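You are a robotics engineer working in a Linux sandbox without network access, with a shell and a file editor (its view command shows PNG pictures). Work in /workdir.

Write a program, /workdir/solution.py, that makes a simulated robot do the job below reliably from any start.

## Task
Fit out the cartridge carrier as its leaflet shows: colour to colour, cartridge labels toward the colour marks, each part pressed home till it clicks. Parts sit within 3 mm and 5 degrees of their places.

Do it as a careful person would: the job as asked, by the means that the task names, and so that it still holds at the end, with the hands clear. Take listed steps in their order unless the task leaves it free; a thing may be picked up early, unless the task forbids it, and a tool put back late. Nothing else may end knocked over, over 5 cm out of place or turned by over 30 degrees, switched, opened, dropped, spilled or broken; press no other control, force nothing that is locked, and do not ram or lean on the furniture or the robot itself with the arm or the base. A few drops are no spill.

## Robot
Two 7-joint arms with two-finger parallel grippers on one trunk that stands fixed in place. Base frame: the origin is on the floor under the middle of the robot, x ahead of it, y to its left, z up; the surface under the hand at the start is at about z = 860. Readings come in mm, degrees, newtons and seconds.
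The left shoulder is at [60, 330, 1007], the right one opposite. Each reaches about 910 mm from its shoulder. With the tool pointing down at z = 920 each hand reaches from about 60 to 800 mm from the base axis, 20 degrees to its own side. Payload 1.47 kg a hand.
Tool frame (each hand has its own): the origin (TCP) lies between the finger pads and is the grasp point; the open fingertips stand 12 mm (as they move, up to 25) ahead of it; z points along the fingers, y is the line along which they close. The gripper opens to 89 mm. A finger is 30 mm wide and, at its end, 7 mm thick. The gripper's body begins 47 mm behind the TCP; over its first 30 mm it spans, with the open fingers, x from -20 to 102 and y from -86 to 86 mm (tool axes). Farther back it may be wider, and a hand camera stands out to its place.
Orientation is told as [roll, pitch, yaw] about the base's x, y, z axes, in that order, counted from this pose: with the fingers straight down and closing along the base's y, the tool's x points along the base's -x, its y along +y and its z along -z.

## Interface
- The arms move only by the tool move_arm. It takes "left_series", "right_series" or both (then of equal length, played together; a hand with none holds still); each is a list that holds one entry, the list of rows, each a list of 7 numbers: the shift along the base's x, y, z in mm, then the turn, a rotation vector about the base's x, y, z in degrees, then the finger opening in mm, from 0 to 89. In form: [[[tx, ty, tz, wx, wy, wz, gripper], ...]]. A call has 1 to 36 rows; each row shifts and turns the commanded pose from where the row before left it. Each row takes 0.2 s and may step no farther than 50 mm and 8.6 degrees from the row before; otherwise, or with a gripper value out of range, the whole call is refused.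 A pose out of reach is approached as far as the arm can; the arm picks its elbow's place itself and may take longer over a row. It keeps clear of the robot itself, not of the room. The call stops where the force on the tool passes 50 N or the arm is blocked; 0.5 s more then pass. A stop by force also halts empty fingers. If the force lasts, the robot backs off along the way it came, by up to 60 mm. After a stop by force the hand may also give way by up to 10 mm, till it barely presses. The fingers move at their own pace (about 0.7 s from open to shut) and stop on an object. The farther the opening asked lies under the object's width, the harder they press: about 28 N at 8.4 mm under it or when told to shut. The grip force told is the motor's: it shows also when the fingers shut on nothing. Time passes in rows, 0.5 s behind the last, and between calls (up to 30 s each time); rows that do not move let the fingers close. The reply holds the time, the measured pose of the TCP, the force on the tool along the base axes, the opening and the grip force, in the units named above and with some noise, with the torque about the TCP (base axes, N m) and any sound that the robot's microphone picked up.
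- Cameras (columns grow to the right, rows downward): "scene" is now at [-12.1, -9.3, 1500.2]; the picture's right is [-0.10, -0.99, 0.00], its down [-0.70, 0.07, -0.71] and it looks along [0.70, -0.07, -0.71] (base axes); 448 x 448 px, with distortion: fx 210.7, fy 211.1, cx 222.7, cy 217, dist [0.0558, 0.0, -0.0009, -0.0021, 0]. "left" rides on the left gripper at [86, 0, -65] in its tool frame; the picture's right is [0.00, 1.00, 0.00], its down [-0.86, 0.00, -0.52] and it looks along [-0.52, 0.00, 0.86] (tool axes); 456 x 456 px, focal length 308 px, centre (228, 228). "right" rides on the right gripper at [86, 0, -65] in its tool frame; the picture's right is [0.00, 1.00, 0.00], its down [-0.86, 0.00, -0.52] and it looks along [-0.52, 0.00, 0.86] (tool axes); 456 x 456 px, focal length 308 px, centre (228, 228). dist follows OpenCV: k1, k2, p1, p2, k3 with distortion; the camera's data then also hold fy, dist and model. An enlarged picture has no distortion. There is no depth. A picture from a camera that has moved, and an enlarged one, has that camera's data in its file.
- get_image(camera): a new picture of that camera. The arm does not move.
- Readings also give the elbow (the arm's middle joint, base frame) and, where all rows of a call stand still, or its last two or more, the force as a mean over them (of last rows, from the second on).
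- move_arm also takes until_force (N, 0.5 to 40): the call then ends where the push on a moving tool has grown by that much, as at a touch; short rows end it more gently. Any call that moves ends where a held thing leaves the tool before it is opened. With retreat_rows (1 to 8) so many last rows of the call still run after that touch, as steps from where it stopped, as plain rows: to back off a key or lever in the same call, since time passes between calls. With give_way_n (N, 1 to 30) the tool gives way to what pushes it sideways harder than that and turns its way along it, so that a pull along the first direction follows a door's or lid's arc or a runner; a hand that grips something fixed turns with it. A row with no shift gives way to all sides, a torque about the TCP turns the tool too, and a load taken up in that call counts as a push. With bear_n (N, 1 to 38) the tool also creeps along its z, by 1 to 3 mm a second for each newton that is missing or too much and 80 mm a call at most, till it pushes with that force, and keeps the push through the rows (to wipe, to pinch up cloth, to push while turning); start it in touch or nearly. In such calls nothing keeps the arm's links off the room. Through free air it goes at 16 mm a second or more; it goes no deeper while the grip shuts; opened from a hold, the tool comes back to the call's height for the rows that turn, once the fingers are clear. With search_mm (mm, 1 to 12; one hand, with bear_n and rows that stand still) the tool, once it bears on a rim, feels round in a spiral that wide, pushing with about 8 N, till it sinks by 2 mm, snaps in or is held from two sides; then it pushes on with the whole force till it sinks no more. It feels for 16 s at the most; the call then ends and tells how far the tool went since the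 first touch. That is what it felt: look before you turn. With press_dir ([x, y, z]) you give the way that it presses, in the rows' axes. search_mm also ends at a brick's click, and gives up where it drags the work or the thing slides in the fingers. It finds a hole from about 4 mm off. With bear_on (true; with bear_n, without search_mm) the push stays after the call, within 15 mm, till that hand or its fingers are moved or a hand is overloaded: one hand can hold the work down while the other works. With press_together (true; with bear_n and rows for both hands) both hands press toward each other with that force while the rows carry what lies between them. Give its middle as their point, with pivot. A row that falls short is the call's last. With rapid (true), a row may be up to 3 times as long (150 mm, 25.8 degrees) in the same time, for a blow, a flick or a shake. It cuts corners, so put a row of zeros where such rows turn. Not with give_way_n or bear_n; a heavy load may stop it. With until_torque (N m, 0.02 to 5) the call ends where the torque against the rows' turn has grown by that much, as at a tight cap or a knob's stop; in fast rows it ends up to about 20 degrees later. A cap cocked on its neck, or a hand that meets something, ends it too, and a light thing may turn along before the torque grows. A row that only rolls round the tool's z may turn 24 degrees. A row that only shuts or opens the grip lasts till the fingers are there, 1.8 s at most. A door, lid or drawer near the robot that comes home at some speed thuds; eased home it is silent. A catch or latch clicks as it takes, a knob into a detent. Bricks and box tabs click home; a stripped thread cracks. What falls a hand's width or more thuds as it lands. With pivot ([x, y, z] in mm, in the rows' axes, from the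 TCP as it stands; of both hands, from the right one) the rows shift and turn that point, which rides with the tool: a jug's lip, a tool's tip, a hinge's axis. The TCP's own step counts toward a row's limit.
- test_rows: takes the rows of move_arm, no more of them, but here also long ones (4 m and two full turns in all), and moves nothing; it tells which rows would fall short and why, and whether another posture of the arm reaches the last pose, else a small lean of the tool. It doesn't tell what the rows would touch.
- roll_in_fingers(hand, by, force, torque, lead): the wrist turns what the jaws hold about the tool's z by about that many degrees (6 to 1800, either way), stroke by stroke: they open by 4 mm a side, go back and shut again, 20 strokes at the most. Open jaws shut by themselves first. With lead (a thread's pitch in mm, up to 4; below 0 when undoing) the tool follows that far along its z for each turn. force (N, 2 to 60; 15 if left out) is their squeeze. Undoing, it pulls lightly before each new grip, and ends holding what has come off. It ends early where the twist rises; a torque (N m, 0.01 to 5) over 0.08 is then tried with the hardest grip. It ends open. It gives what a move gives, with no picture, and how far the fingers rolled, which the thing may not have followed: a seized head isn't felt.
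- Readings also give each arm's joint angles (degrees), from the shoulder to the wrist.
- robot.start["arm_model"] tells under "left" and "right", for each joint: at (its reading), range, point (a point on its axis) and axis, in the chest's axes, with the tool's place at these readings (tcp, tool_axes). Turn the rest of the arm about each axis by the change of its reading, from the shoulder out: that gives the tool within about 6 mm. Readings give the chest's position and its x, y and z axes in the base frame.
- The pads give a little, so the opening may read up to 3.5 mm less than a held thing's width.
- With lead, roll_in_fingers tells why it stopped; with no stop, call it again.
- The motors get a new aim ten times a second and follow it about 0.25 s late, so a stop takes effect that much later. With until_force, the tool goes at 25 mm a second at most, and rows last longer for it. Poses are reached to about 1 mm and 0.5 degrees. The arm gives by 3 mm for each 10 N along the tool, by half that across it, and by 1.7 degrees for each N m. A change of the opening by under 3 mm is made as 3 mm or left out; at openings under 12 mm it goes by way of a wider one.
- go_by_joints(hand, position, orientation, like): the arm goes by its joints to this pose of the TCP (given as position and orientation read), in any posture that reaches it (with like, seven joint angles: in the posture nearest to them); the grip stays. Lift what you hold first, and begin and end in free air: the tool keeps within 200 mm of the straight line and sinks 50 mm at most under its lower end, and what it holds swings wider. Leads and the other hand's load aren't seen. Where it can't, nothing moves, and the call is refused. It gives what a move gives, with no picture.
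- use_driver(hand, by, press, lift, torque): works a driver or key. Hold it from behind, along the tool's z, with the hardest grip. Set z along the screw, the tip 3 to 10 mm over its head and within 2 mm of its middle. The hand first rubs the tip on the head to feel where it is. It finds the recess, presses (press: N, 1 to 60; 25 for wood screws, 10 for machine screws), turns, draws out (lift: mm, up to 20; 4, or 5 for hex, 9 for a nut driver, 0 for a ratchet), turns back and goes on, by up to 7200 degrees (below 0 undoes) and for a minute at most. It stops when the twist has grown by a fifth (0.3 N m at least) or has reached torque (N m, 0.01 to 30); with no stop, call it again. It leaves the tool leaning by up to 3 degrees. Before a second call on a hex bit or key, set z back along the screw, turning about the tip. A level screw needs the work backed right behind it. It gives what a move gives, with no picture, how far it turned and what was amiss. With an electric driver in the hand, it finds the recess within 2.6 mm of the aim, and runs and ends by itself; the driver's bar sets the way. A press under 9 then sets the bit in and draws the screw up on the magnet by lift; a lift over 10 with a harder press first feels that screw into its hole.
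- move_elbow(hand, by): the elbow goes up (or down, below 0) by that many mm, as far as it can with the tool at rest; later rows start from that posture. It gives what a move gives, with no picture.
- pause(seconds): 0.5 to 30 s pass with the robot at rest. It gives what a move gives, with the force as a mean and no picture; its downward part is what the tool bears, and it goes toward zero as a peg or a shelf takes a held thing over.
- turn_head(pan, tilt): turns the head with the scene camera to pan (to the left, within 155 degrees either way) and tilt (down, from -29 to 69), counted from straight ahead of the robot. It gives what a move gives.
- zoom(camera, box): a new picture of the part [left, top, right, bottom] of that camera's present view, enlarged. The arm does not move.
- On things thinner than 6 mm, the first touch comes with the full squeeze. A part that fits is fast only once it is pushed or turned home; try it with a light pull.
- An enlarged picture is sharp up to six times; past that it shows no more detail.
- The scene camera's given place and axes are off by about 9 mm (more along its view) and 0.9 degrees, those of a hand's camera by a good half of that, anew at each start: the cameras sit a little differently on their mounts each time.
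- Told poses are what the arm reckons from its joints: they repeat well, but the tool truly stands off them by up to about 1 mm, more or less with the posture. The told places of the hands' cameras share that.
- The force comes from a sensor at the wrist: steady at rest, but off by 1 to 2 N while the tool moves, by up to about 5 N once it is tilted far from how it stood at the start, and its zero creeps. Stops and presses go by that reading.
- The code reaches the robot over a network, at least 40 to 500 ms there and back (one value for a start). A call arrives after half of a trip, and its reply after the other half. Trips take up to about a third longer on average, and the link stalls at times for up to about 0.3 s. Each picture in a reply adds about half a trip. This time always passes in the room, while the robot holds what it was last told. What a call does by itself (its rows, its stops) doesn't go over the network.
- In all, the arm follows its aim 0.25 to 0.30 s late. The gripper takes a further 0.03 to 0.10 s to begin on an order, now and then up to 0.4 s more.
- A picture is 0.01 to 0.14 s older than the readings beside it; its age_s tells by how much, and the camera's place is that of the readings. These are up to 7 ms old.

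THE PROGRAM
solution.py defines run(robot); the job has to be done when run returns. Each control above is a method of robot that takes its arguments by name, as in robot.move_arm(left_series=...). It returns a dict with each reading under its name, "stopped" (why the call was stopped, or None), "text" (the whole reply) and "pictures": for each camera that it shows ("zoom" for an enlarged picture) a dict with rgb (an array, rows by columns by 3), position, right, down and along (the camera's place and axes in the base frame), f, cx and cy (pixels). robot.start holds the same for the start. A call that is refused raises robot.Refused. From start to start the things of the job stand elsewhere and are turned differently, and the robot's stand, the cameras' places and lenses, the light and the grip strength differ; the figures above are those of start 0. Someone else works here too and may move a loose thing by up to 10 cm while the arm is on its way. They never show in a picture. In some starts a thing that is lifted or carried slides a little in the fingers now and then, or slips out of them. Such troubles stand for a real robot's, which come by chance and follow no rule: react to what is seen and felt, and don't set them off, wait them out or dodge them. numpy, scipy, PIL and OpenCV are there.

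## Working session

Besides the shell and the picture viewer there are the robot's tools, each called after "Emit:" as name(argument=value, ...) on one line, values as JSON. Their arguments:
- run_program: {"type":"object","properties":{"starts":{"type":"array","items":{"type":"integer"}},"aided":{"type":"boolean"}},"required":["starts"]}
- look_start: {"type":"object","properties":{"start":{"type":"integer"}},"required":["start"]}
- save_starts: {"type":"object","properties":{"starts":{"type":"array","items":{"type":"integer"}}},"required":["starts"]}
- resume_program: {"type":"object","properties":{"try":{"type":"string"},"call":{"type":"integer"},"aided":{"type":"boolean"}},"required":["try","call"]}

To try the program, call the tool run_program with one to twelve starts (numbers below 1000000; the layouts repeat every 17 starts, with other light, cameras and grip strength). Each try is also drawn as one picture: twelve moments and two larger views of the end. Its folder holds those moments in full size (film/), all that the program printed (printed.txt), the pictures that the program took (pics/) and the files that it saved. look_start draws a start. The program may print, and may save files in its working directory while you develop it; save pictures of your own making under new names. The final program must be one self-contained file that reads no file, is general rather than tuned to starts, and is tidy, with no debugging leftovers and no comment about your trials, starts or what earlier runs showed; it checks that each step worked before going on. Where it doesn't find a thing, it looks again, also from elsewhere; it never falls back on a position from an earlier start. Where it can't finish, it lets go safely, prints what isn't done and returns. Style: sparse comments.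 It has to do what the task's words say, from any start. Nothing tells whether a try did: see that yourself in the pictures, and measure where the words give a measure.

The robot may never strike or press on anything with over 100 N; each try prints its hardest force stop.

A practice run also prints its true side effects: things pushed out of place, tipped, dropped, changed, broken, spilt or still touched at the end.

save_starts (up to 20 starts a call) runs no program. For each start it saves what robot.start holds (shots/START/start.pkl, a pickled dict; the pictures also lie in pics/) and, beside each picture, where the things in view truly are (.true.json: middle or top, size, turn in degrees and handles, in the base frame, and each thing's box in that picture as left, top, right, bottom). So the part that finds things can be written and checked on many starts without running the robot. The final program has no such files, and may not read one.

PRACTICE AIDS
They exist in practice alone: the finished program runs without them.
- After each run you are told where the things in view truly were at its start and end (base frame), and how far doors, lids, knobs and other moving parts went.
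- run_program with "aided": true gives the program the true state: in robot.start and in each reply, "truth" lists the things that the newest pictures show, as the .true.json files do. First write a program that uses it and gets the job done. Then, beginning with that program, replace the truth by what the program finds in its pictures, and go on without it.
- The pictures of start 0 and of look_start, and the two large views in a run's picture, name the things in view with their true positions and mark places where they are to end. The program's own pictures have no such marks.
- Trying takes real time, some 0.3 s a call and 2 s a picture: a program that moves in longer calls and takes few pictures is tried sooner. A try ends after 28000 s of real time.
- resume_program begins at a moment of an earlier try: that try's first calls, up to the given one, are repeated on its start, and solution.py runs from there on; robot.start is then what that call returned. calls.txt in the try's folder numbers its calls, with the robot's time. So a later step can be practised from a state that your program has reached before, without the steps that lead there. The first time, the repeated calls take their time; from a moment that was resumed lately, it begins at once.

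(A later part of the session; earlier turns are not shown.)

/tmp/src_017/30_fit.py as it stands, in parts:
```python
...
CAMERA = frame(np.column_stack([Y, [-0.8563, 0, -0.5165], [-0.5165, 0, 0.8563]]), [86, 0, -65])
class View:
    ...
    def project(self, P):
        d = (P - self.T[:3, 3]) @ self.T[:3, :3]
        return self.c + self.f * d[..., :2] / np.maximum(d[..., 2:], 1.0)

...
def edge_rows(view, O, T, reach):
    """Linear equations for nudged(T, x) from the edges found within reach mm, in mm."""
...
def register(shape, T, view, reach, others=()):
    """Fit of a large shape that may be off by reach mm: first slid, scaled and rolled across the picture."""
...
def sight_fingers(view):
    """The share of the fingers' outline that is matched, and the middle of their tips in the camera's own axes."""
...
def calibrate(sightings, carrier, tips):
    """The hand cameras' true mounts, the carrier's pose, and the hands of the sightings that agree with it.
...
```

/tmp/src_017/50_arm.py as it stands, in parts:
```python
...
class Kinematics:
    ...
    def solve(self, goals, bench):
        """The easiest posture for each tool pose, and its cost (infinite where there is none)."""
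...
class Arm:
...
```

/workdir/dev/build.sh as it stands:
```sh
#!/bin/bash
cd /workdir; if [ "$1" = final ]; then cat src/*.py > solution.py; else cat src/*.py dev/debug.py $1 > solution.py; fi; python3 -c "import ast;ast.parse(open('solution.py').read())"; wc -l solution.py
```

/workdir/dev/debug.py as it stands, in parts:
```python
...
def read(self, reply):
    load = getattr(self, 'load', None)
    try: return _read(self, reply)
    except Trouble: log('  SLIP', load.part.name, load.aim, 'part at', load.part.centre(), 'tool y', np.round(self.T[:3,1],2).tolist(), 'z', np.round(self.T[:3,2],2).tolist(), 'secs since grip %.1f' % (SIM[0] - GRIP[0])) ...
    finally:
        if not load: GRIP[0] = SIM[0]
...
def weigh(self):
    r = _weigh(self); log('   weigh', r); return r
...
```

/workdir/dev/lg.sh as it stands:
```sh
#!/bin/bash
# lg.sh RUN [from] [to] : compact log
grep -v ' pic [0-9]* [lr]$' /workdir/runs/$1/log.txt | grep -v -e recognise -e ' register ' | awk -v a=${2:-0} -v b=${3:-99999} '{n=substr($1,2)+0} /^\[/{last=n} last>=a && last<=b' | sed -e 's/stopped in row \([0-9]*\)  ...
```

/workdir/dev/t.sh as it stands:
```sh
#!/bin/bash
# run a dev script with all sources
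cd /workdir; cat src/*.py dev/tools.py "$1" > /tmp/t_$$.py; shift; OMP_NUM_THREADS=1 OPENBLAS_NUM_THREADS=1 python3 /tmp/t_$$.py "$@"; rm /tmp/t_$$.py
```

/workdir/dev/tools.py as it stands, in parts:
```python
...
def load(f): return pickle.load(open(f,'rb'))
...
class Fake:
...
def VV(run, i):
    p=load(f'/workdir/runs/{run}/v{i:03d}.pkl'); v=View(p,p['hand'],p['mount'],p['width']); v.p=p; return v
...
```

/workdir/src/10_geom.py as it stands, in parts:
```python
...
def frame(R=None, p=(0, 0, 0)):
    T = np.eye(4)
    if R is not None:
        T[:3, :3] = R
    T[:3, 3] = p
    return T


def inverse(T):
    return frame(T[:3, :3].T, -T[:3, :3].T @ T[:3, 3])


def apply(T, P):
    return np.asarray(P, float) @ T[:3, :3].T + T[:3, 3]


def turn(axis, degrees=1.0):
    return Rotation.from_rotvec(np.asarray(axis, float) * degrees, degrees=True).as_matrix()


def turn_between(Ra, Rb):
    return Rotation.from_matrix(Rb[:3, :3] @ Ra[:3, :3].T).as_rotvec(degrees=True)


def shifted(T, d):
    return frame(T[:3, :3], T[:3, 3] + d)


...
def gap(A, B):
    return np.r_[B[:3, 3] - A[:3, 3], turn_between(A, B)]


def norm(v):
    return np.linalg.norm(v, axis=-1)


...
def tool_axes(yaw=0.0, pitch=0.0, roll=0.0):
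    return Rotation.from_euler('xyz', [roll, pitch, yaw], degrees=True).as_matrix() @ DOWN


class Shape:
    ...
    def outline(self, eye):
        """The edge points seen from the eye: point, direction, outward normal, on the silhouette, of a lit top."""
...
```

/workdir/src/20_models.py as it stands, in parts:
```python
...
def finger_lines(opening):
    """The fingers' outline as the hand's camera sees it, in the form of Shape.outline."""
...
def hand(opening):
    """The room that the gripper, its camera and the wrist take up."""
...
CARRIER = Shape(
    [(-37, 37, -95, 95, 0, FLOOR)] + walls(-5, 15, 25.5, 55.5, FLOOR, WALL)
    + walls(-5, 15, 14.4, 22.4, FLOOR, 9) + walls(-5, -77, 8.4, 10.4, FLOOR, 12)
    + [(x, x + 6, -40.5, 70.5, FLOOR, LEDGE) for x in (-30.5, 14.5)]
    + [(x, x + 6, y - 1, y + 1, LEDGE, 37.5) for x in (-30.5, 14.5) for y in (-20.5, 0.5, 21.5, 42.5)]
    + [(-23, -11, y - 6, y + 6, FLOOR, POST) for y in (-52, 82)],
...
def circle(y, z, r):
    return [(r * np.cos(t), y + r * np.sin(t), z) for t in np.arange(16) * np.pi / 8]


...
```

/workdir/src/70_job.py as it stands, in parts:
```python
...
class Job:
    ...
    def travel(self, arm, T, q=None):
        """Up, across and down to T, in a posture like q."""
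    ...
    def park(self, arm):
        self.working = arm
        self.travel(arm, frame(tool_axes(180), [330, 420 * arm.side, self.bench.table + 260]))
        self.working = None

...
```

```bash
cd /workdir; cat > dev/cal30.py <<'P'
run=sys.argv[1]
vs=[VV(run,i) for i in range(1,5)]
C=frame(None,[571,-65,866])
v=vs[0]; v0=View(v.p,v.hand,np.eye(4),v.opening); T,s=register(CARRIER,C,v0,25)
M=inverse(v0.T)@C@inverse(T)@v0.T; print('mount from carrier',gap(np.eye(4),M), 'tips',apply(inverse(CAMERA@M),12*Z))
v=vs[1]; v0=View(v.p,v.hand,M,v.opening); O=finger_lines(v.opening); ims=[]
T=v0.tool
for k in range(2):
    im=cv2.resize(v.rgb[:,:,::-1],None,fx=1.5,fy=1.5)
    for u in v0.project(apply(T,O[:,:3]))*1.5: cv2.circle(im,(int(u[0]),int(u[1])),1,(0,0,255),-1)
    ims.append(im)
    for reach in (2, 1.5, 1.5, 1, 0.7, 0.5, 0.5):
        J, r, w = edge_rows(v0, O, T, reach); J = J[:, :3]
        T = shifted(T, np.linalg.solve(J.T @ (J * w[:, None]) + 0.02 * np.eye(3), J.T @ (w * r)))
    print(w.mean(), apply(inverse(v0.T) @ T, 12 * Z))
cv2.imwrite('/workdir/m.png',np.hstack(ims))
P
dev/t.sh dev/cal30.py 020_start28; sed -n 1,12p runs/020_start28/calls.txt | cut -c1-200
```

```text
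mount from carrier [  8.82  -1.91 -18.42   0.23  -0.41   0.56] tips [ -7.55  36.38 128.69]
0.14898991558799568 [ -6.93  36.2  129.3 ]
0.2059194515178678 [ -6.43  36.71 132.22]
1 6.8 s move_arm
2 13.7 s move_arm
3 15.0 s turn_head
4 15.2 s zoom
5 21.4 s move_arm
6 21.6 s zoom
7 23.2 s move_arm
8 23.4 s zoom
9 30.6 s move_arm
10 35.2 s move_arm
11 35.4 s zoom
12 44.6 s move_arm
```

View /workdir/m.png

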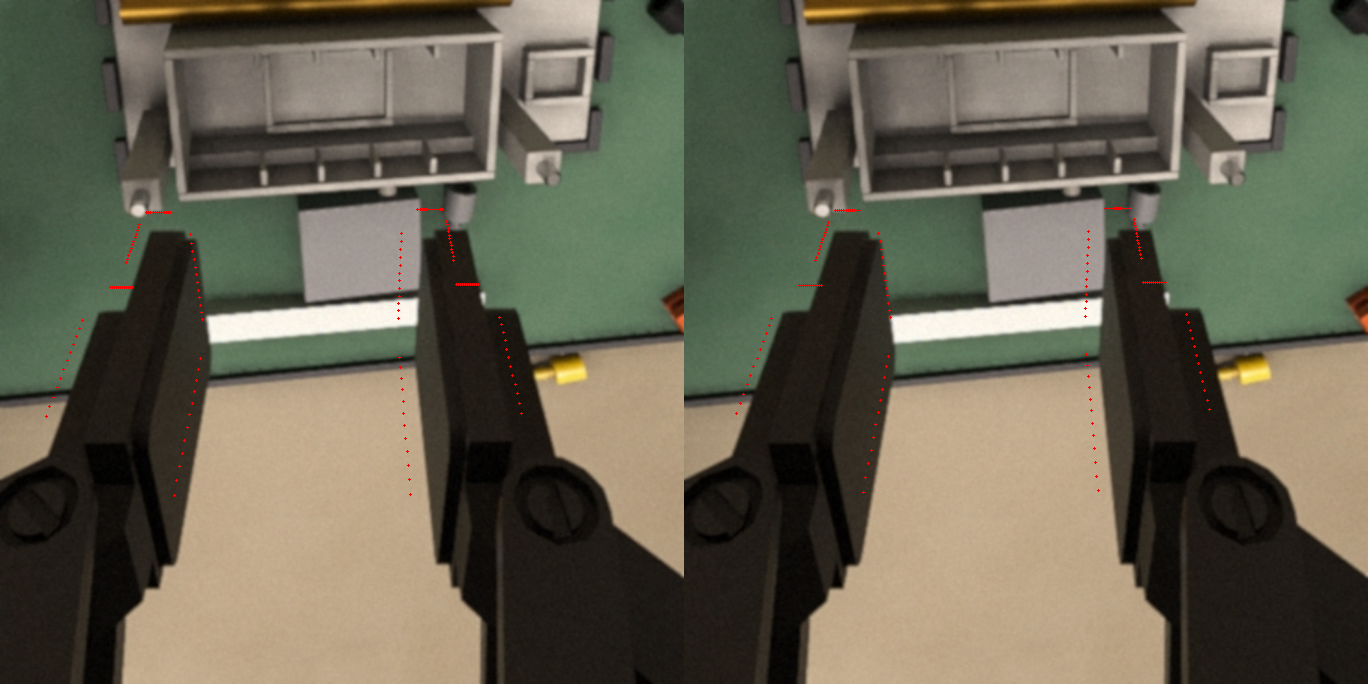

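```bash
cd /workdir; cat > dev/cal31.py <<'P'
for run,i in (('020_start28',2),('020_start32',2),('020_start27',2)):
    v=VV(run,i)
    for o in (33,34.5,35.6,37,38,39,40.5):
        v0=View(v.p,v.hand,np.eye(4),o); s,p=sight_fingers(v0); print(run,o,'%.2f'%s,p)
P
dev/t.sh dev/cal31.py; ls runs/020_start28 | grep -v pkl; ls runs/020_start28/pics | head -8; cat runs/020_start28/pics/$(ls runs/020_start28/pics | grep json | sed -n 5p) | head -c 900
```

```text
020_start28 33 0.46 [ -3.54  38.72 123.61]
020_start28 34.5 0.46 [ -5.    38.01 119.63]
020_start28 35.6 0.67 [ -5.06  38.44 122.33]
020_start28 37 0.60 [ -5.23  38.98 125.9 ]
020_start28 38 0.48 [ -4.39  38.72 124.69]
020_start28 39 0.40 [ -5.47  39.63 130.88]
020_start28 40.5 0.37 [ -3.58  38.94 126.57]
020_start32 33 0.32 [-10.05  34.28 114.51]
020_start32 34.5 0.47 [-10.18  34.92 119.26]
020_start32 35.6 0.61 [-10.28  35.27 122.37]
020_start32 37 0.54 [-10.62  35.86 125.68]
020_start32 38 0.40 [-10.89  36.21 128.13]
020_start32 39 0.39 [ -9.23  35.57 124.66]
020_start32 40.5 0.33 [-11.05  36.7  133.09]
020_start27 33 0.45 [ -0.1   31.84 107.84]
020_start27 34.5 0.59 [ -1.47  31.47 105.16]
020_start27 35.6 0.70 [ -1.46  31.7  107.66]
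020_start27 37 0.48 [ -1.56  32.01 110.67]
020_start27 38 0.53 [ -2.6   31.67 108.09]
020_start27 39 0.54 [ -3.04  31.67 108.48]
020_start27 40.5 0.49 [ -3.67  31.69 109.23]
calls.txt
film
film.png
log.txt
pics
printed.txt
solution.py
000_left.json
000_left.png
000_right.json
000_right.png
000_scene.json
000_scene.png
006_zoom.json
006_zoom.png
{"position": [664.9, -16.2, 1144.0], "right": [-0.0089, -0.9927, 0.1207], "down": [-0.9293, 0.0528, 0.3654], "along": [-0.369, -0.1089, -0.923], "f": 373.4, "cx": 228.0, "cy": 229.2, "age_s": 0.039}
```

```bash
cd /workdir; cat > dev/cal32.py <<'P'
run='020_start28'
C=frame(None,[571,-65,866])
for i in range(1,60):
    v=VV(run,i)
    if v.hand!='left' or v.opening<50: continue
    v0=View(v.p,v.hand,np.eye(4),v.opening)
    T,s=register(CARRIER,C,v0,25)
    if s>0.3: 
        a,b=apply(inverse(v0.T),C[:3,3]),apply(inverse(v0.T),T[:3,3]); print(i,'%.2f'%s,a,a-b,turn_between(C,T), 'f',v.f)
import glob
for s in (28,):
    d=json.load(open(f'/workdir/runs/{run}/pics/000_left.json')); print(d)
    d=json.load(open(f'/workdir/runs/020_start27/pics/000_left.json')); print(d)
P
dev/t.sh dev/cal32.py; grep -E "move l .*TOUCH|move l .*stopped" runs/020_start28/log.txt | head -5 | cut -c1-120
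```

```text
1 0.46 [ 15.73 -16.88 296.56] [  6.71  -3.11 -18.43] [-0.17  0.31  0.64] f 373.4
3 0.48 [  0.54  -7.22 279.68] [  3.91  -2.82 -17.66] [-0.02  0.21  0.4 ] f 492.6
4 0.52 [ -3.71  -9.9  299.54] [  3.66  -4.96 -19.41] [-0.15  0.22  0.41] f 492.6
14 0.42 [ 37.45  -8.73 319.21] [  6.7   -3.14 -18.46] [-0.35  0.26  0.7 ] f 339.1
15 0.31 [264.71  -6.2  315.04] [ 10.01  -2.23 -12.15] [ 0.15 -1.15 -1.08] f 339.1
16 0.51 [-252.63  -75.69  274.14] [ 10.    -8.71 -23.94] [-1.93 -1.78  1.06] f 339.1
17 0.36 [-36.49  45.17 344.04] [  3.04  -5.68 -19.2 ] [-0.64 -0.12  0.85] f 339.1
18 0.55 [-270.43   -6.28  313.25] [  0.44  -5.79 -10.72] [ 0.23 -2.86 -0.89] f 339.1
{'position': [293.0, 113.1, 1186.1], 'right': [-0.0033, 1.0, -0.0001], 'down': [0.8562, 0.0029, 0.5167], 'along': [0.5167, 0.0016, -0.8562], 'f': 307.9, 'cx': 228.0, 'cy': 228.0, 'age_s': 0.022}
{'position': [288.0, 114.8, 1216.1], 'right': [-0.0021, 1.0, 0.0008], 'down': [0.8561, 0.0013, 0.5168], 'along': [0.5168, 0.0017, -0.8561], 'f': 307.9, 'cx': 228.0, 'cy': 228.0, 'age_s': 0.113}
[576 1248]    move l {'until_force': 4} [358.7  76.6 896.2] F [-1.1 -1.1  3.9] w 50.4 g 27.6 | stopped in row 6 (left ha
[734 1673]    move l {'until_force': 4} [494.4 -60.9 900.5] F [0.  0.6 0.5] w 63.9 g 0.1 | stopped in row 6 (left hand):
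[741 1685]    move l {'until_force': 3} [ 500.1 -227.3  901.5] F [ 0.  -0.1  1.1] w 49.9 g 28.0 | stopped in row 6 (left
[805 1837]    move l {'until_force': 4} [392.4 139.3 895.4] F [-1.1 -1.3  4.2] w 49.9 g 27.6 | stopped in row 6 (left ha
[825 1894]    move l {'until_force': 4} [346.6  20.2 883.9] F [0.5 0.9 0.1] w 49.9 g 28.2 | stopped in row 6 (left hand)
```

```bash
cd /workdir; cat > dev/cal33.py <<'P'
run=sys.argv[1]; hand_=sys.argv[2]
C=VV(run,20).p['carrier'].copy(); C[2,3]=866
vs=[]
for i in range(1,22):
    v=VV(run,i)
    if v.hand!=hand_ or v.opening<50: continue
    v0=View(v.p,v.hand,np.eye(4),v.opening)
    T,s=register(CARRIER,C,v0,25)
    if s>0.3: vs.append((v,inverse(v0.T)@C@inverse(T)@v0.T))
M0=vs[0][1]
for eps in (-0.06,-0.045,-0.03,-0.015,0,0.015):
    # joint fit of one mount to all views
    views=[]
    for v,_ in vs:
        w=View(v.p,v.hand,np.eye(4),v.opening); w.f*=1+eps; views.append(w)
    M=M0@frame(None,[0,0,-eps*290])
    for reach in (3,3,2,2,1.2,1.2,0.8,0.6,0.6):
        H=np.zeros((6,6)); g=np.zeros(6); ws=[]
        for w in views:
            w.T=w.told@M; O=w.outline(CARRIER,C)
            J,r,k=edge_rows(w,O,C,reach)
            # object motion about C -> camera motion in camera axes
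            A=np.zeros((6,6)); R=w.T[:3,:3]; d=C[:3,3]-w.T[:3,3]
            for j in range(3):
                A[:3,j]=-R[:,j]; A[3:,3+j]=-R[:,j]; A[:3,3+j]=-np.radians(np.cross(R[:,j],d))
            J=J@A; H+=J.T@(J*k[:,None]); g+=J.T@(k*r); ws.append(k.mean())
        x=np.linalg.solve(H+1e-3*np.eye(6),g); M=M@frame(turn(x[3:]),x[:3])
    print(eps,np.round(ws,2),'%.3f'%np.mean(ws),gap(np.eye(4),M))
P
dev/t.sh dev/cal33.py 020_start28 left; dev/t.sh dev/cal33.py 020_start32 left
```

```text
-0.06 [0.42 0.08 0.21 0.39 0.29 0.25 0.31 0.29] 0.280 [ 9.36 -1.62 -1.45  0.5  -0.53  0.5 ]
-0.045 [0.43 0.07 0.2  0.39 0.3  0.26 0.3  0.28] 0.279 [ 9.65 -1.75 -6.08  0.46 -0.58  0.5 ]
-0.03 [0.43 0.05 0.2  0.4  0.31 0.25 0.29 0.31] 0.280 [  9.85  -1.98 -10.58   0.4   -0.6    0.5 ]
-0.015 [0.43 0.04 0.21 0.41 0.33 0.26 0.28 0.35] 0.288 [ 10.05  -2.49 -15.17   0.3   -0.63   0.5 ]
0 [0.42 0.03 0.22 0.42 0.34 0.28 0.28 0.37] 0.295 [ 10.42  -3.04 -19.82   0.19  -0.68   0.5 ]
0.015 [0.4  0.03 0.23 0.42 0.34 0.24 0.28 0.31] 0.282 [ 10.62  -3.65 -24.37   0.08  -0.7    0.49]
-0.06 [0.42 0.38 0.33 0.41 0.23 0.15 0.35 0.38] 0.332 [ 9.95 -0.55  5.82 -0.01  0.05  0.19]
-0.045 [0.44 0.4  0.33 0.42 0.29 0.17 0.35 0.35] 0.342 [10.4  -0.86  1.43 -0.07 -0.03  0.2 ]
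-0.03 [0.46 0.43 0.3  0.42 0.33 0.2  0.34 0.35] 0.352 [10.47 -0.94 -3.09 -0.08 -0.04  0.22]
-0.015 [0.46 0.46 0.28 0.43 0.33 0.22 0.34 0.4 ] 0.365 [10.63 -0.8  -7.62 -0.06 -0.06  0.23]
0 [0.44 0.46 0.27 0.45 0.32 0.26 0.34 0.39] 0.367 [ 11.13  -0.5  -12.27  -0.01  -0.15   0.23]
0.015 [0.43 0.42 0.27 0.44 0.31 0.32 0.34 0.39] 0.365 [ 11.83  -0.38 -16.87   0.01  -0.27   0.22]
```

```bash
cd /workdir; cat > dev/cal34.py <<'P'
import os
for run in sorted(glob.glob('/workdir/runs/0[12]*_start*')):
    run=os.path.basename(run); seen={}
    for i in range(1,9):
        try: v=VV(run,i)
        except Exception: continue
        if 'T' in v.p: seen.setdefault(v.hand,gap(np.eye(4),inverse(v.p['T']@CAMERA)@v.told))
    if any(norm(x)>0.6 for x in seen.values()) or run.startswith('020'): print(run,seen)
P
dev/t.sh dev/cal34.py | cut -c1-200 | tail -20
```

```text
015_start7 {'left': array([-0.51,  0.26,  0.89,  0.02, -0.01,  0.1 ]), 'right': array([-0.27, -1.  ,  0.68, -0.12,  0.04,  0.14])}
015_start8 {'left': array([-1.32,  0.04,  0.89, -0.11,  0.04,  0.07]), 'right': array([-0.19, -0.67, -0.46, -0.06,  0.02, -0.  ])}
015_start9 {'left': array([ 0.54, -0.13,  0.93, -0.06, -0.05, -0.02]), 'right': array([-0.46, -0.13,  0.16, -0.09,  0.02, -0.  ])}
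016_start11 {'left': array([-0.9 , -0.89,  0.09,  0.05, -0.02,  0.09]), 'right': array([ 0.25, -1.42,  0.43, -0.1 , -0.03,  0.01])}
016_start4 {'left': array([-0.48, -1.64,  0.24, -0.02,  0.06,  0.03]), 'right': array([ 0.8 , -0.35, -0.33, -0.02,  0.01,  0.02])}
016_start6 {'left': array([-1.05, -1.22,  0.41, -0.05,  0.03,  0.01]), 'right': array([ 0.46, -0.83, -0.03, -0.12,  0.07, -0.  ])}
017_start1 {'left': array([ 0.23,  0.2 ,  0.77, -0.04, -0.04,  0.14]), 'right': array([-0.54, -0.  , -0.  , -0.04, -0.01,  0.15])}
017_start2 {'left': array([ 1.05, -1.43,  0.41,  0.03, -0.05, -0.01]), 'right': array([ 0.49,  0.37, -0.07,  0.01,  0.  , -0.05])}
017_start3 {'left': array([-1.3 ,  0.29,  0.6 ,  0.01,  0.04,  0.02]), 'right': array([-0.19, -1.09, -0.46, -0.08, -0.02,  0.02])}
017_start5 {'left': array([-0.82,  0.09,  1.2 , -0.08,  0.01,  0.01]), 'right': array([-0.43, -1.06, -0.35, -0.05, -0.05,  0.05])}
017_start7 {'left': array([-0.23, -0.22,  1.38, -0.03, -0.  ,  0.13]), 'right': array([-0.51, -0.32, -0.61, -0.05, -0.06,  0.11])}
017_start8 {'left': array([-0.62, -0.11,  1.08, -0.13,  0.04,  0.04]), 'right': array([-0.19, -0.89, -0.35, -0.14,  0.01,  0.01])}
017_start9 {'left': array([ 0.6 , -0.31,  0.98, -0.1 , -0.03, -0.01]), 'right': array([-0.56, -0.38,  0.  , -0.08,  0.03, -0.03])}
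020_start27 {'left': array([ 0.2 , -0.96,  0.18, -0.11,  0.1 ,  0.05]), 'right': array([ 0.29,  0.45, -0.14, -0.16,  0.07,  0.13])}
020_start28 {'left': array([-0.9 , -1.34,  6.64, -0.06,  0.04, -0.03]), 'right': array([ 0.32, -0.66, -0.51, -0.  ,  0.1 ,  0.02])}
020_start29 {'left': array([-0.48, -0.05,  1.24, -0.1 ,  0.06,  0.01]), 'right': array([-0.54, -0.26, -0.57, -0.05, -0.04,  0.07])}
020_start30 {'left': array([ 0.92,  0.16,  0.68, -0.1 , -0.03, -0.04]), 'right': array([-0.31, -0.23, -0.55, -0.21, -0.04, -0.06])}
020_start31 {'left': array([ 0.62, -0.15,  1.73,  0.04, -0.06,  0.08]), 'right': array([-0.3 ,  0.62, -0.18,  0.11, -0.04,  0.07])}
020_start32 {'left': array([-1.24, -1.14,  0.76, -0.02,  0.04,  0.02]), 'right': array([ 0.54, -1.16, -0.47, -0.08,  0.02,  0.07])}
020_start33 {'left': array([-0.26, -1.85,  0.61, -0.07, -0.08,  0.08]), 'right': array([ 0.64, -0.6 , -0.19, -0.03, -0.09,  0.07])}
```

```bash
cd /workdir; cat > dev/cal35.py <<'P'
for s in range(17):
    r=Fake(s); out=[]
    for h in ('left','right'):
        a=Arm(r,h); v=View(r.start['pictures'][h],h,np.eye(4),89); out.append(gap(np.eye(4),inverse(a.T@CAMERA)@v.told))
    print(s,*out)
print(r.start['pictures'].keys(), r.start['pictures']['left'].keys())
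P
dev/t.sh dev/cal35.py | cut -c1-200; grep -n "zoom\|get_image" -r dev/*.py | head -3; python3 - <<'P'
import pickle
p=pickle.load(open('/workdir/shots/0/start.pkl','rb')); print([k for k in p])
P
```

```text
0 [ 1.01 -0.79  0.28 -0.13 -0.04  0.04] [ 0.31  0.24  0.21 -0.13 -0.03  0.08]
1 [-0.36 -1.49  0.15 -0.07 -0.06  0.05] [ 0.45 -0.44 -0.62 -0.04 -0.1   0.09]
2 [-0.95 -0.45  1.13 -0.11 -0.01  0.03] [-0.53 -0.46 -1.15 -0.08  0.07 -0.01]
3 [ 1.2  -1.13  0.72 -0.07 -0.02 -0.05] [ 0.28  0.77 -0.12 -0.04 -0.03 -0.05]
4 [ 0.4   0.29  1.46 -0.08 -0.04 -0.08] [-0.35  0.14 -0.21 -0.11 -0.07 -0.04]
5 [ 0.55 -1.49  0.15 -0.1  -0.    0.07] [ 0.5  -0.61 -0.31 -0.02  0.02  0.01]
6 [ 1.05 -0.34  0.79 -0.01  0.05 -0.01] [-0.35  0.65 -0.31 -0.01  0.01  0.06]
7 [ 0.4  -1.28  0.22 -0.07 -0.05  0.06] [ 0.36  0.26 -0.19 -0.05 -0.09  0.02]
8 [ 0.85 -1.1   0.27 -0.03 -0.03  0.04] [ 0.45  0.38 -0.24  0.01 -0.06  0.01]
9 [-0.71 -1.16 -0.18 -0.04  0.07  0.03] [ 0.1  -0.72 -0.55 -0.05  0.04 -0.05]
10 [ 1.   -1.24  0.31  0.02  0.03 -0.03] [ 0.45  0.72 -0.03  0.   -0.04  0.01]
11 [ 0.6  -0.33  0.74 -0.09  0.02  0.01] [-0.1   0.1  -0.17 -0.11  0.07  0.02]
12 [-0.9  -1.36  1.28 -0.03 -0.01 -0.09] [ 0.65 -0.49 -0.71  0.03  0.01  0.01]
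13 [ 0.66 -0.07  0.72  0.05  0.01  0.03] [-0.3   0.02 -0.22  0.05  0.06  0.03]
14 [-0.55  0.07  0.86  0.05  0.05 -0.03] [-0.15 -0.34 -0.79  0.03  0.03 -0.05]
15 [ 0.9  -1.13  0.13 -0.03  0.01  0.05] [ 0.2  -0.57 -0.22  0.03  0.05  0.02]
16 [ 1.09 -0.67  0.35 -0.13 -0.08  0.01] [-0.1   0.19 -0.12 -0.18 -0.09  0.02]
dict_keys(['scene', 'right', 'left']) dict_keys(['position', 'right', 'down', 'along', 'f', 'cx', 'cy', 'age_s', 'rgb'])
dev/base.py:43:def zoom_at(robot, hand, zf, c=(228,228)):
dev/base.py:45:    return robot.zoom(camera=hand, box=[int(c[0]-h),int(c[1]-h),int(c[0]+h),int(c[1]+h)])['pictures']['zoom']
dev/kin.py:51:    if zf == 1: r = A.robot.get_image(camera=cam); pic = r['pictures'][cam]
['stopped', 'text', 'time', 'left_position', 'left_orientation', 'left_ft_force', 'left_moment', 'left_width', 'left_grip_force', 'left_joint angles', 'left_elbow', 'right_position', 'right_orientation', 'right_ft_force', 'right_moment', 'right_width', 'right_grip_force', 'right_joint angles', 'right_elbow', 'chest position', 'chest axes', 'head pan, tilt', 'pictures', 'arm_model']
```

```bash
cd /workdir; cat > /tmp/probe.py <<'P'
def MAIN(job):
    for arm in job.arms: job.park(arm)
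    for arm in job.arms:
        for p,yaw in (([520,100,1000],180),([520,100,1000],90),([520,100,1000],0),([400,250,950],180),([650,0,1000],150)):
            job.travel(arm, frame(tool_axes(yaw*arm.side),[p[0],p[1]*arm.side,p[2]]))
            T0=arm.T
            r=job.robot.get_image(camera=arm.hand)
            try: arm.read(r)
            except KeyError: print('no readings', list(r)); 
            v=View(r['pictures'][arm.hand],arm.hand,np.eye(4),89); T1=arm.T
            arm.weigh(); r=job.robot.get_image(camera=arm.hand); w=View(r['pictures'][arm.hand],arm.hand,np.eye(4),89)
            g=lambda T,v: np.round(gap(np.eye(4),inverse(T@CAMERA)@v.told)[:3],1).tolist()
            print(arm.hand[0],p,yaw,g(T0,v),g(T1,v),g(arm.T,w))
P
dev/build.sh /tmp/probe.py
```

```text
1893 solution.py
```

Emit:
run_program(starts=[28,0])

```text
start 28: the program ran to its end; ended at 87 s after 43 calls; force stops 0; side effects: none; picture: runs/021_start28/film.png
truly, at the start (base frame, mm): print head middle [639.0, -216.0, 874.0], turned -11.0 degrees; strip sensor middle [443.0, -223.0, 874.0], turned -144.0 degrees; black cartridge middle [611.0, 151.0, 879.0], turned -81.0 degrees; grey cartridge middle [500.0, -61.0, 875.0], turned -166.0 degrees; blue cartridge middle [461.0, 208.0, 875.0], turned 22.0 degrees; pink cartridge middle [574.0, 213.0, 875.0], turned 152.0 degrees; yellow cartridge middle [516.0, 113.0, 875.0], turned 66.0 degrees; black tube connector middle [585.0, -193.0, 872.0], turned -131.0 degrees; grey tube connector middle [504.0, -104.0, 872.0], turned 174.0 degrees; blue tube connector middle [463.0, -291.0, 872.0], turned 157.0 degrees; pink tube connector middle [406.0, -308.0, 866.0], turned -53.0 degrees; yellow tube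 connector middle [408.0, -159.0, 866.0], turned 167.0 degrees; clamp bar middle [459.0, -41.0, 872.0], turned -90.0 degrees; green job board middle [546.0, -50.0, 867.0], turned -90.0 degrees; carrier body middle [571.0, -65.0, 903.0], turned -90.0 degrees; teal t-shirt middle [558.0, 380.0, 882.0], its own corners (two of the hem, then the upper outer ends) [[507.0, 357.0, 863.0], [562.0, 386.0, 862.0], [590.0, 318.0, 861.0], [514.0, 495.0, 861.0]], the middle of its top edge [603.0, 415.0, 862.0], 22% lying open
truly, at the end (base frame, mm): print head middle [639.0, -216.0, 874.0], turned -11.0 degrees; strip sensor middle [443.0, -223.0, 874.0], turned -144.0 degrees; black cartridge middle [611.0, 151.0, 879.0], turned -81.0 degrees; grey cartridge middle [500.0, -61.0, 875.0], turned -166.0 degrees; blue cartridge middle [461.0, 208.0, 875.0], turned 22.0 degrees; pink cartridge middle [574.0, 213.0, 875.0], turned 152.0 degrees; yellow cartridge middle [516.0, 113.0, 875.0], turned 66.0 degrees; grey tube connector middle [504.0, -104.0, 872.0], turned 174.0 degrees; blue tube connector middle [463.0, -291.0, 872.0], turned 157.0 degrees; pink tube connector middle [406.0, -308.0, 866.0], turned -53.0 degrees; yellow tube connector middle [408.0, -159.0, 866.0], turned 167.0 degrees; clamp bar middle [459.0, -41.0, 872.0], turned -90.0 degrees; carrier body middle [571.0, -65.0, 903.0], turned -90.0 degrees; green job board middle [546.0, -50.0, 867.0], turned -90.0 degrees; cartridge carrier leaflet middle [829.0, 194.0, 1082.0], turned -90.0 degrees; reservoir set leaflet middle [831.0, -275.0, 1082.0], turned -90.0 degrees
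no readings ['stopped', 'text', 'taken', 'pictures']
l [520, 100, 1000] 180 [-0.5, -1.4, 5.9] [-0.5, -1.4, 5.9] [-0.3, -1.5, 5.7]
no readings ['stopped', 'text', 'taken', 'pictures']
l [520, 100, 1000] 90 [-0.7, -0.0, 7.2] [-0.7, -0.0, 7.2] [-0.7, -0.0, 7.0]
no readings ['stopped', 'text', 'taken', 'pictures']
l [520, 100, 1000] 0 [0.6, -0.1, 6.6] [0.6, -0.1, 6.6] [0.6, -0.1, 6.6]
no readings ['stopped', 'text', 'taken', 'pictures']
l [400, 250, 950] 180 [-0.8, -1.4, 6.0] [-0.8, -1.4, 6.0] [-0.9, -1.4, 6.2]
no readings ['stopped', 'text', 'taken', 'pictures']
l [650, 0, 1000] 150 [-0.9, -1.2, 6.4] [-0.9, -1.2, 6.4] [-0.9, -0.9, 6.1]
no readings ['stopped', 'text', 'taken', 'pictures']
r [520, 100, 1000] 180 [0.8, -0.3, -0.3] [0.8, -0.3, -0.3] [0.4, -0.5, -0.3]
no readings ['stopped', 'text', 'taken', 'pictures']
r [520, 100, 1000] 90 [0.1, -0.1, -0.3] [0.1, -0.1, -0.3] [0.2, -0.1, -0.3]
no readings ['stopped', 'text', 'taken', 'pictures']
r [520, 100, 1000] 0 [-0.1, 0.6, -0.4] [-0.1, 0.6, -0.4] [-0.2, 0.7, -0.3]
no readings ['stopped', 'text', 'taken', 'pictures']
r [400, 250, 950] 180 [0.4, -0.6, -0.7] [0.4, -0.6, -0.7] [0.4, -0.7, -0.7]
no readings ['stopped', 'text', 'taken', 'pictures']
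r [650, 0, 1000] 150 [1.0, -0.1, -0.7] [1.0, -0.1, -0.7] [0.6, 0.0, -0.7]
seated 0 calls 43 sim 87.0 real 45

start 0: the program ran to its end; ended at 84 s after 43 calls; force stops 0; side effects: none; picture: runs/021_start0/film.png
truly, at the start (base frame, mm): print head middle [509.0, -341.0, 874.0], turned 102.0 degrees; strip sensor middle [503.0, -237.0, 874.0], turned -176.0 degrees; black cartridge middle [803.0, 18.0, 873.0], turned -177.0 degrees; grey cartridge middle [532.0, 78.0, 875.0], turned 75.0 degrees; blue cartridge middle [694.0, -64.0, 892.0], turned 21.0 degrees; pink cartridge middle [599.0, 108.0, 875.0], turned 10.0 degrees; yellow cartridge middle [537.0, 169.0, 875.0], turned 22.0 degrees; black tube connector middle [640.0, -317.0, 872.0], turned -173.0 degrees; grey tube connector middle [689.0, -388.0, 872.0], turned 172.0 degrees; blue tube connector middle [580.0, -296.0, 872.0], turned -21.0 degrees; pink tube connector middle [455.0, -120.0, 866.0], turned -129.0 degrees; yellow tube connector middle [610.0, -378.0, 872.0], turned -180.0 degrees; clamp bar middle [518.0, -100.0, 872.0], turned -90.0 degrees; green job board middle [596.0, -100.0, 867.0], turned -90.0 degrees; carrier body middle [621.0, -115.0, 903.0], turned -90.0 degrees; teal t-shirt middle [608.0, 330.0, 882.0], its own corners (two of the hem, then the upper outer ends) [[557.0, 307.0, 863.0], [612.0, 336.0, 862.0], [640.0, 268.0, 861.0], [564.0, 445.0, 861.0]], the middle of its top edge [653.0, 365.0, 862.0], 22% lying open
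truly, at the end (base frame, mm): strip sensor middle [503.0, -237.0, 874.0], turned -176.0 degrees; black cartridge middle [803.0, 18.0, 873.0], turned -177.0 degrees; grey cartridge middle [532.0, 78.0, 875.0], turned 75.0 degrees; blue cartridge middle [694.0, -64.0, 892.0], turned 21.0 degrees; pink cartridge middle [599.0, 108.0, 875.0], turned 10.0 degrees; yellow cartridge middle [537.0, 169.0, 875.0], turned 22.0 degrees; blue tube connector middle [580.0, -296.0, 872.0], turned -21.0 degrees; pink tube connector middle [455.0, -120.0, 866.0], turned -129.0 degrees; clamp bar middle [518.0, -100.0, 872.0], turned -90.0 degrees; carrier body middle [621.0, -115.0, 903.0], turned -90.0 degrees; green job board middle [596.0, -100.0, 867.0], turned -90.0 degrees; cartridge carrier leaflet middle [880.0, 117.0, 1082.0], turned -90.0 degrees; teal t-shirt middle [608.0, 330.0, 882.0], its own corners (two of the hem, then the upper outer ends) [[557.0, 307.0, 863.0], [612.0, 336.0, 862.0], [640.0, 268.0, 861.0], [564.0, 445.0, 861.0]], the middle of its top edge [653.0, 365.0, 862.0], 22% lying open; reservoir set leaflet middle [881.0, -325.0, 1082.0], turned -90.0 degrees
no readings ['stopped', 'text', 'taken', 'pictures']
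l [520, 100, 1000] 180 [-0.8, -0.3, 0.6] [-0.8, -0.3, 0.6] [-0.6, -0.3, 0.6]
no readings ['stopped', 'text', 'taken', 'pictures']
l [520, 100, 1000] 90 [0.3, 0.2, 0.6] [0.3, 0.2, 0.6] [0.2, 0.2, 0.6]
no readings ['stopped', 'text', 'taken', 'pictures']
l [520, 100, 1000] 0 [0.4, -0.9, 0.2] [0.4, -0.9, 0.2] [0.5, -0.9, 0.2]
no readings ['stopped', 'text', 'taken', 'pictures']
l [400, 250, 950] 180 [-0.7, -0.2, 0.3] [-0.7, -0.2, 0.3] [-0.7, -0.2, 0.3]
no readings ['stopped', 'text', 'taken', 'pictures']
l [650, 0, 1000] 150 [-0.5, 0.1, 0.8] [-0.5, 0.1, 0.8] [-0.6, 0.1, 0.7]
no readings ['stopped', 'text', 'taken', 'pictures']
r [520, 100, 1000] 180 [-0.2, -0.6, -0.3] [-0.2, -0.6, -0.3] [-0.2, -0.6, -0.3]
no readings ['stopped', 'text', 'taken', 'pictures']
r [520, 100, 1000] 90 [0.4, -0.5, -0.3] [0.4, -0.5, -0.3] [0.4, -0.4, -0.3]
no readings ['stopped', 'text', 'taken', 'pictures']
r [520, 100, 1000] 0 [0.2, 0.1, -0.0] [0.2, 0.1, -0.0] [0.0, 0.3, -0.2]
no readings ['stopped', 'text', 'taken', 'pictures']
r [400, 250, 950] 180 [-0.4, -0.7, -0.5] [-0.4, -0.7, -0.5] [-0.4, -0.7, -0.5]
no readings ['stopped', 'text', 'taken', 'pictures']
r [650, 0, 1000] 150 [-0.0, -0.6, -0.6] [-0.0, -0.6, -0.6] [-0.2, -0.6, -0.6]
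seated 0 calls 43 sim 83.3 real 46
```

```bash
cd /workdir; cat > dev/cal36.py <<'P'
import os
tot={0:[],1:[]}
for run in ['020_start%d'%s for s in range(27,34)]+['017_start%d'%s for s in (1,2,3,5,7,8,9)]:
    C=VV(run,20).p['carrier'].copy(); C[2,3]=866; line=run
    for mode in (0,1):
        sight=[];tips={}
        for i in range(1,12):
            v=VV(run,i)
            if v.p['call']>28: break
            p=dict(v.p)
            if mode: p['position']=apply(p['T'],CAMERA[:3,3])
            w=View(p,v.hand,np.eye(4),v.opening)
            if v.opening<50: tips[v.hand]=sight_fingers(w)[1]; continue
            T,s=register(CARRIER,C,w,25)
            if s>0.3: sight.append((w,T))
        M,T,ok=calibrate(sight,C,tips)
        r=np.array([gap(T,v.told@M[v.hand]@inverse(v.T)@seen) for v,seen in sight]); tot[mode].append(r)
        line+=' | %s rms %.2f'%(T[:3,3],np.sqrt((r[:,:3]**2).mean()))
    print(line)
for m in tot: print(m,np.sqrt((np.vstack(tot[m])**2).mean(0)))
P
dev/t.sh dev/cal36.py
```

```text
020_start27 | [570.48 -65.85 865.6 ] rms 0.54 | [570.34 -65.64 865.93] rms 0.46
020_start28 | [571.73 -65.05 860.71] rms 0.71 | [571.26 -64.66 865.75] rms 0.34
020_start29 | [570.8  -64.83 866.09] rms 0.36 | [571.05 -65.24 866.31] rms 0.20
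020_start30 | [569.52 -65.49 866.29] rms 0.29 | [570.14 -65.08 866.18] rms 0.50
020_start31 | [ 620.8  -114.14  866.54] rms 0.61 | [ 621.41 -114.22  866.66] rms 0.32
020_start32 | [571.48 -64.18 865.96] rms 0.34 | [570.82 -64.63 866.37] rms 0.30
020_start33 | [571.66 -64.74 865.95] rms 0.31 | [570.91 -64.49 866.38] rms 0.28
017_start1 | [570.72 -64.69 866.2 ] rms 0.28 | [571.22 -64.69 866.47] rms 0.29
017_start2 | [571.63 -64.68 867.44] rms 0.53 | [571.46 -64.07 867.13] rms 0.33
017_start3 | [ 620.89 -113.79  865.55] rms 0.21 | [ 620.67 -114.56  866.13] rms 0.59
017_start5 | [570.79 -63.78 865.69] rms 0.44 | [571.17 -64.17 866.32] rms 0.28
017_start7 | [ 571.64 -115.28  866.41] rms 0.73 | [ 571.93 -115.61  866.94] rms 0.53
017_start8 | [570.87 -64.3  866.19] rms 0.32 | [570.82 -64.82 866.51] rms 0.40
017_start9 | [570.41 -65.2  866.74] rms 0.56 | [570.83 -65.1  867.06] rms 0.30
0 [0.53 0.54 0.31 0.1  0.1  0.03]
1 [0.35 0.44 0.34 0.09 0.11 0.04]
```

```bash
cd /workdir; W=175 dev/lg.sh 020_start33 60 215 | grep -v "move r {} \|fit carrier" | head -70
```

```text
[62 189] insert <fit amber head right w44 o58 at [ 644.4 -280.9 898.4] lean 0 yaw 172>
[64 194] INJECT amber head [-4.6 15.1 58.3]
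[64 194] TROUBLE in travel injected slip
[64 194] recover
[65 196] locate amber head
[72 209] search Finder amber head 
[72 209] tumbled amber head pic 24 3 0.86 [587.9 -51.6 911.8] true-est [ 0.1 -0.4 1.2] tilt 16/15
[72 209] search Tumbled amber head 0.86 [587 -51 911]
[78 230] tumbled amber head pic 27 3 0.61 [588.1 -52.3 914.9] true-est [-0.1 0.3 -1.9] tilt 16/160
[78 230] inspect amber head True pic 27 [588.1 -52.3 914.9] [0.3, 0.2, -0.9] true-est [-0.1 0.3 -1.9] tilt 16/160
[78 230] choose_place -> (T[456.7 28.4 907.9] z[0.46, -0.79, -0.41], [ 1.3 0.8 -0.2 1.2 -0.7 1.8 2.2], [466.6 10.2 865.9])
[78 230] pick <stand amber head right w28 o42 at [584.1 -32.9 934.6] lean 28 yaw -98>
[80 247] TROUBLE in pick it is not where it was
[80 247] recover
[81 248] locate amber head
[87 262] search Finder amber head 
[87 262] tumbled amber head pic 31 3 0.84 [588.2 -51.6 911.3] true-est [-0.2 -0.4 1.7] tilt 16/12
[87 262] search Tumbled amber head 0.84 [588 -51 911]
[93 283] tumbled amber head pic 34 3 0.51 [592.2 -48.1 931.1] true-est [ -4.2 -3.9 -18.1] tilt 16/137
[93 283] inspect amber head True pic 34 [592.2 -48.1 931.1] [-0.6, 0.2, -0.7] true-est [ -4.2 -3.9 -18.1] tilt 16/137
[93 283] choose_place -> (T[ 605.2 -272.7 898.5] z[0.0, 0.5, -0.87], [-0.1 0.3 -0. 1.7 0.5 1.3 -1.8], [ 606.8 -259.7 865.9])
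[93 283] pick <shift amber head right w44 o58 at [595.5 -59.3 954.9] lean 30 yaw -164>
[95 302] TROUBLE in pick it is not where it was
[95 302] recover
[96 304] locate amber head
[102 320] search Finder amber head 
[102 320] tumbled amber head pic 38 3 0.81 [585.4 -51.1 903.7] true-est [ 2.6 -0.9 9.3] tilt 16/111
[102 320] search Tumbled amber head 0.81 [585 -51 903]
[108 341] tumbled amber head pic 41 3 0.51 [592. -49.5 927.1] true-est [ -4. -2.5 -14.1] tilt 16/117
[108 341] inspect amber head True pic 41 [592. -49.5 927.1] [-0.9, 0.1, -0.4] true-est [ -4. -2.5 -14.1] tilt 16/117
[108 341] choose_place -> (T[ 579.1 -235.8 891.7] z[0.79, -0.46, -0.41], [ 0.5 -0. 0.1 2.5 -1.7 0.9 2.4], [ 606.8 -259.7 865.9])
[108 341] pick <stand amber head right w28 o42 at [572.4 -29.7 954.7] lean 54 yaw -12>
[110 354] TROUBLE in pick it is not where it was
[110 354] recover
[111 356] locate amber head
[117 372] search Finder amber head 
[117 372] tumbled amber head pic 45 3 0.82 [587.9 -51.8 911.7] true-est [ 0.1 -0.2 1.3] tilt 16/15
[117 372] search Tumbled amber head 0.82 [587 -51 911]
[124 396] by_joints right [ 570.7 -41.8 1022.2]
[126 397] tumbled amber head pic 48 3 0.48 [593.3 -47. 931. ] true-est [ -5.3 -5. -18. ] tilt 16/135
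[126 397] inspect amber head True pic 48 [593.3 -47. 931. ] [-0.6, 0.3, -0.7] true-est [ -5.3 -5. -18. ] tilt 16/135
[126 397] choose_place -> (T[ 607.7 -239.4 896. ] z[-0.09, -0.73, -0.68], [ 0.3 0.9 0.5 1.1 0.5 0.9 -1.3], [ 606.8 -259.7 865.9])
[126 397] pick <shift amber head left w28 o42 at [599.1 -36.7 957. ] lean 28 yaw 127>
[129 420] TROUBLE in pick it is not where it was
[129 420] recover
[130 422] locate amber head
[137 446] search Finder amber head 
[137 446] tumbled amber head pic 52 3 0.60 [589.3 -52. 916. ] true-est [-1.3 0. -3. ] tilt 16/157
[137 446] tumbled amber head pic 52 3 0.63 [588.9 -52. 916.3] true-est [-0.9 0. -3.3] tilt 16/152
[137 446] tumbled amber head pic 52 3 0.63 [589.4 -52.2 915.4] true-est [-1.4 0.2 -2.4] tilt 16/161
[137 446] search Tumbled amber head 0.63 [588 -52 916] 0.63 [589 -52 915] 0.60 [589 -52 916]
[143 477] tumbled amber head pic 55 3 0.65 [588.2 -52. 914.3] true-est [-0.2 0. -1.3] tilt 16/172
[143 477] inspect amber head True pic 55 [588.2 -52. 914.3] [-0.1, 0.0, -1.0] true-est [-0.2 0. -1.3] tilt 16/172
[143 477] choose_place -> (T[363.9 -10. 893.3] z[-0.79, -0.45, -0.42], [ 0. 0.6 0.4 1.7 0.7 1.7 -2.4], [346.6 -19.9 859.9])
[143 477] pick <stand amber head left w44 o58 at [569.7 -52.5 934.2] lean 25 yaw -2>
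[146 500] TROUBLE in pick it is not where it was
[146 500] recover
[147 501] locate amber head
[154 528] search Finder amber head 
[154 528] tumbled amber head pic 59 3 0.89 [588.5 -51.7 910.6] true-est [-0.5 -0.3 2.4] tilt 16/17
[154 528] search Tumbled amber head 0.89 [588 -51 910]
[160 549] tumbled amber head pic 62 3 0.47 [593.2 -49.3 930.6] true-est [ -5.2 -2.7 -17.6] tilt 16/114
[160 549] inspect amber head True pic 62 [593.2 -49.3 930.6] [-0.9, 0.1, -0.4] true-est [ -5.2 -2.7 -17.6] tilt 16/114
[160 549] choose_place -> (T[ 603.9 -278.2 914.4] z[0.18, 0.57, -0.8], [-0.1 0.2 -0.1 1.9 0.7 1.1 -1.9], [ 606.8 -259.7 865.9])
[160 549] pick <shift amber head right w16 o30 at [583.1 -48.4 960.5] lean 24 yaw -95>
[162 563] TROUBLE in pick it is not where it was
[162 563] recover
[163 564] locate amber head
[169 580] search Finder amber head 
[169 580] tumbled amber head pic 66 3 0.67 [588.7 -52.4 916.4] true-est [-0.7 0.4 -3.4] tilt 16/159
```

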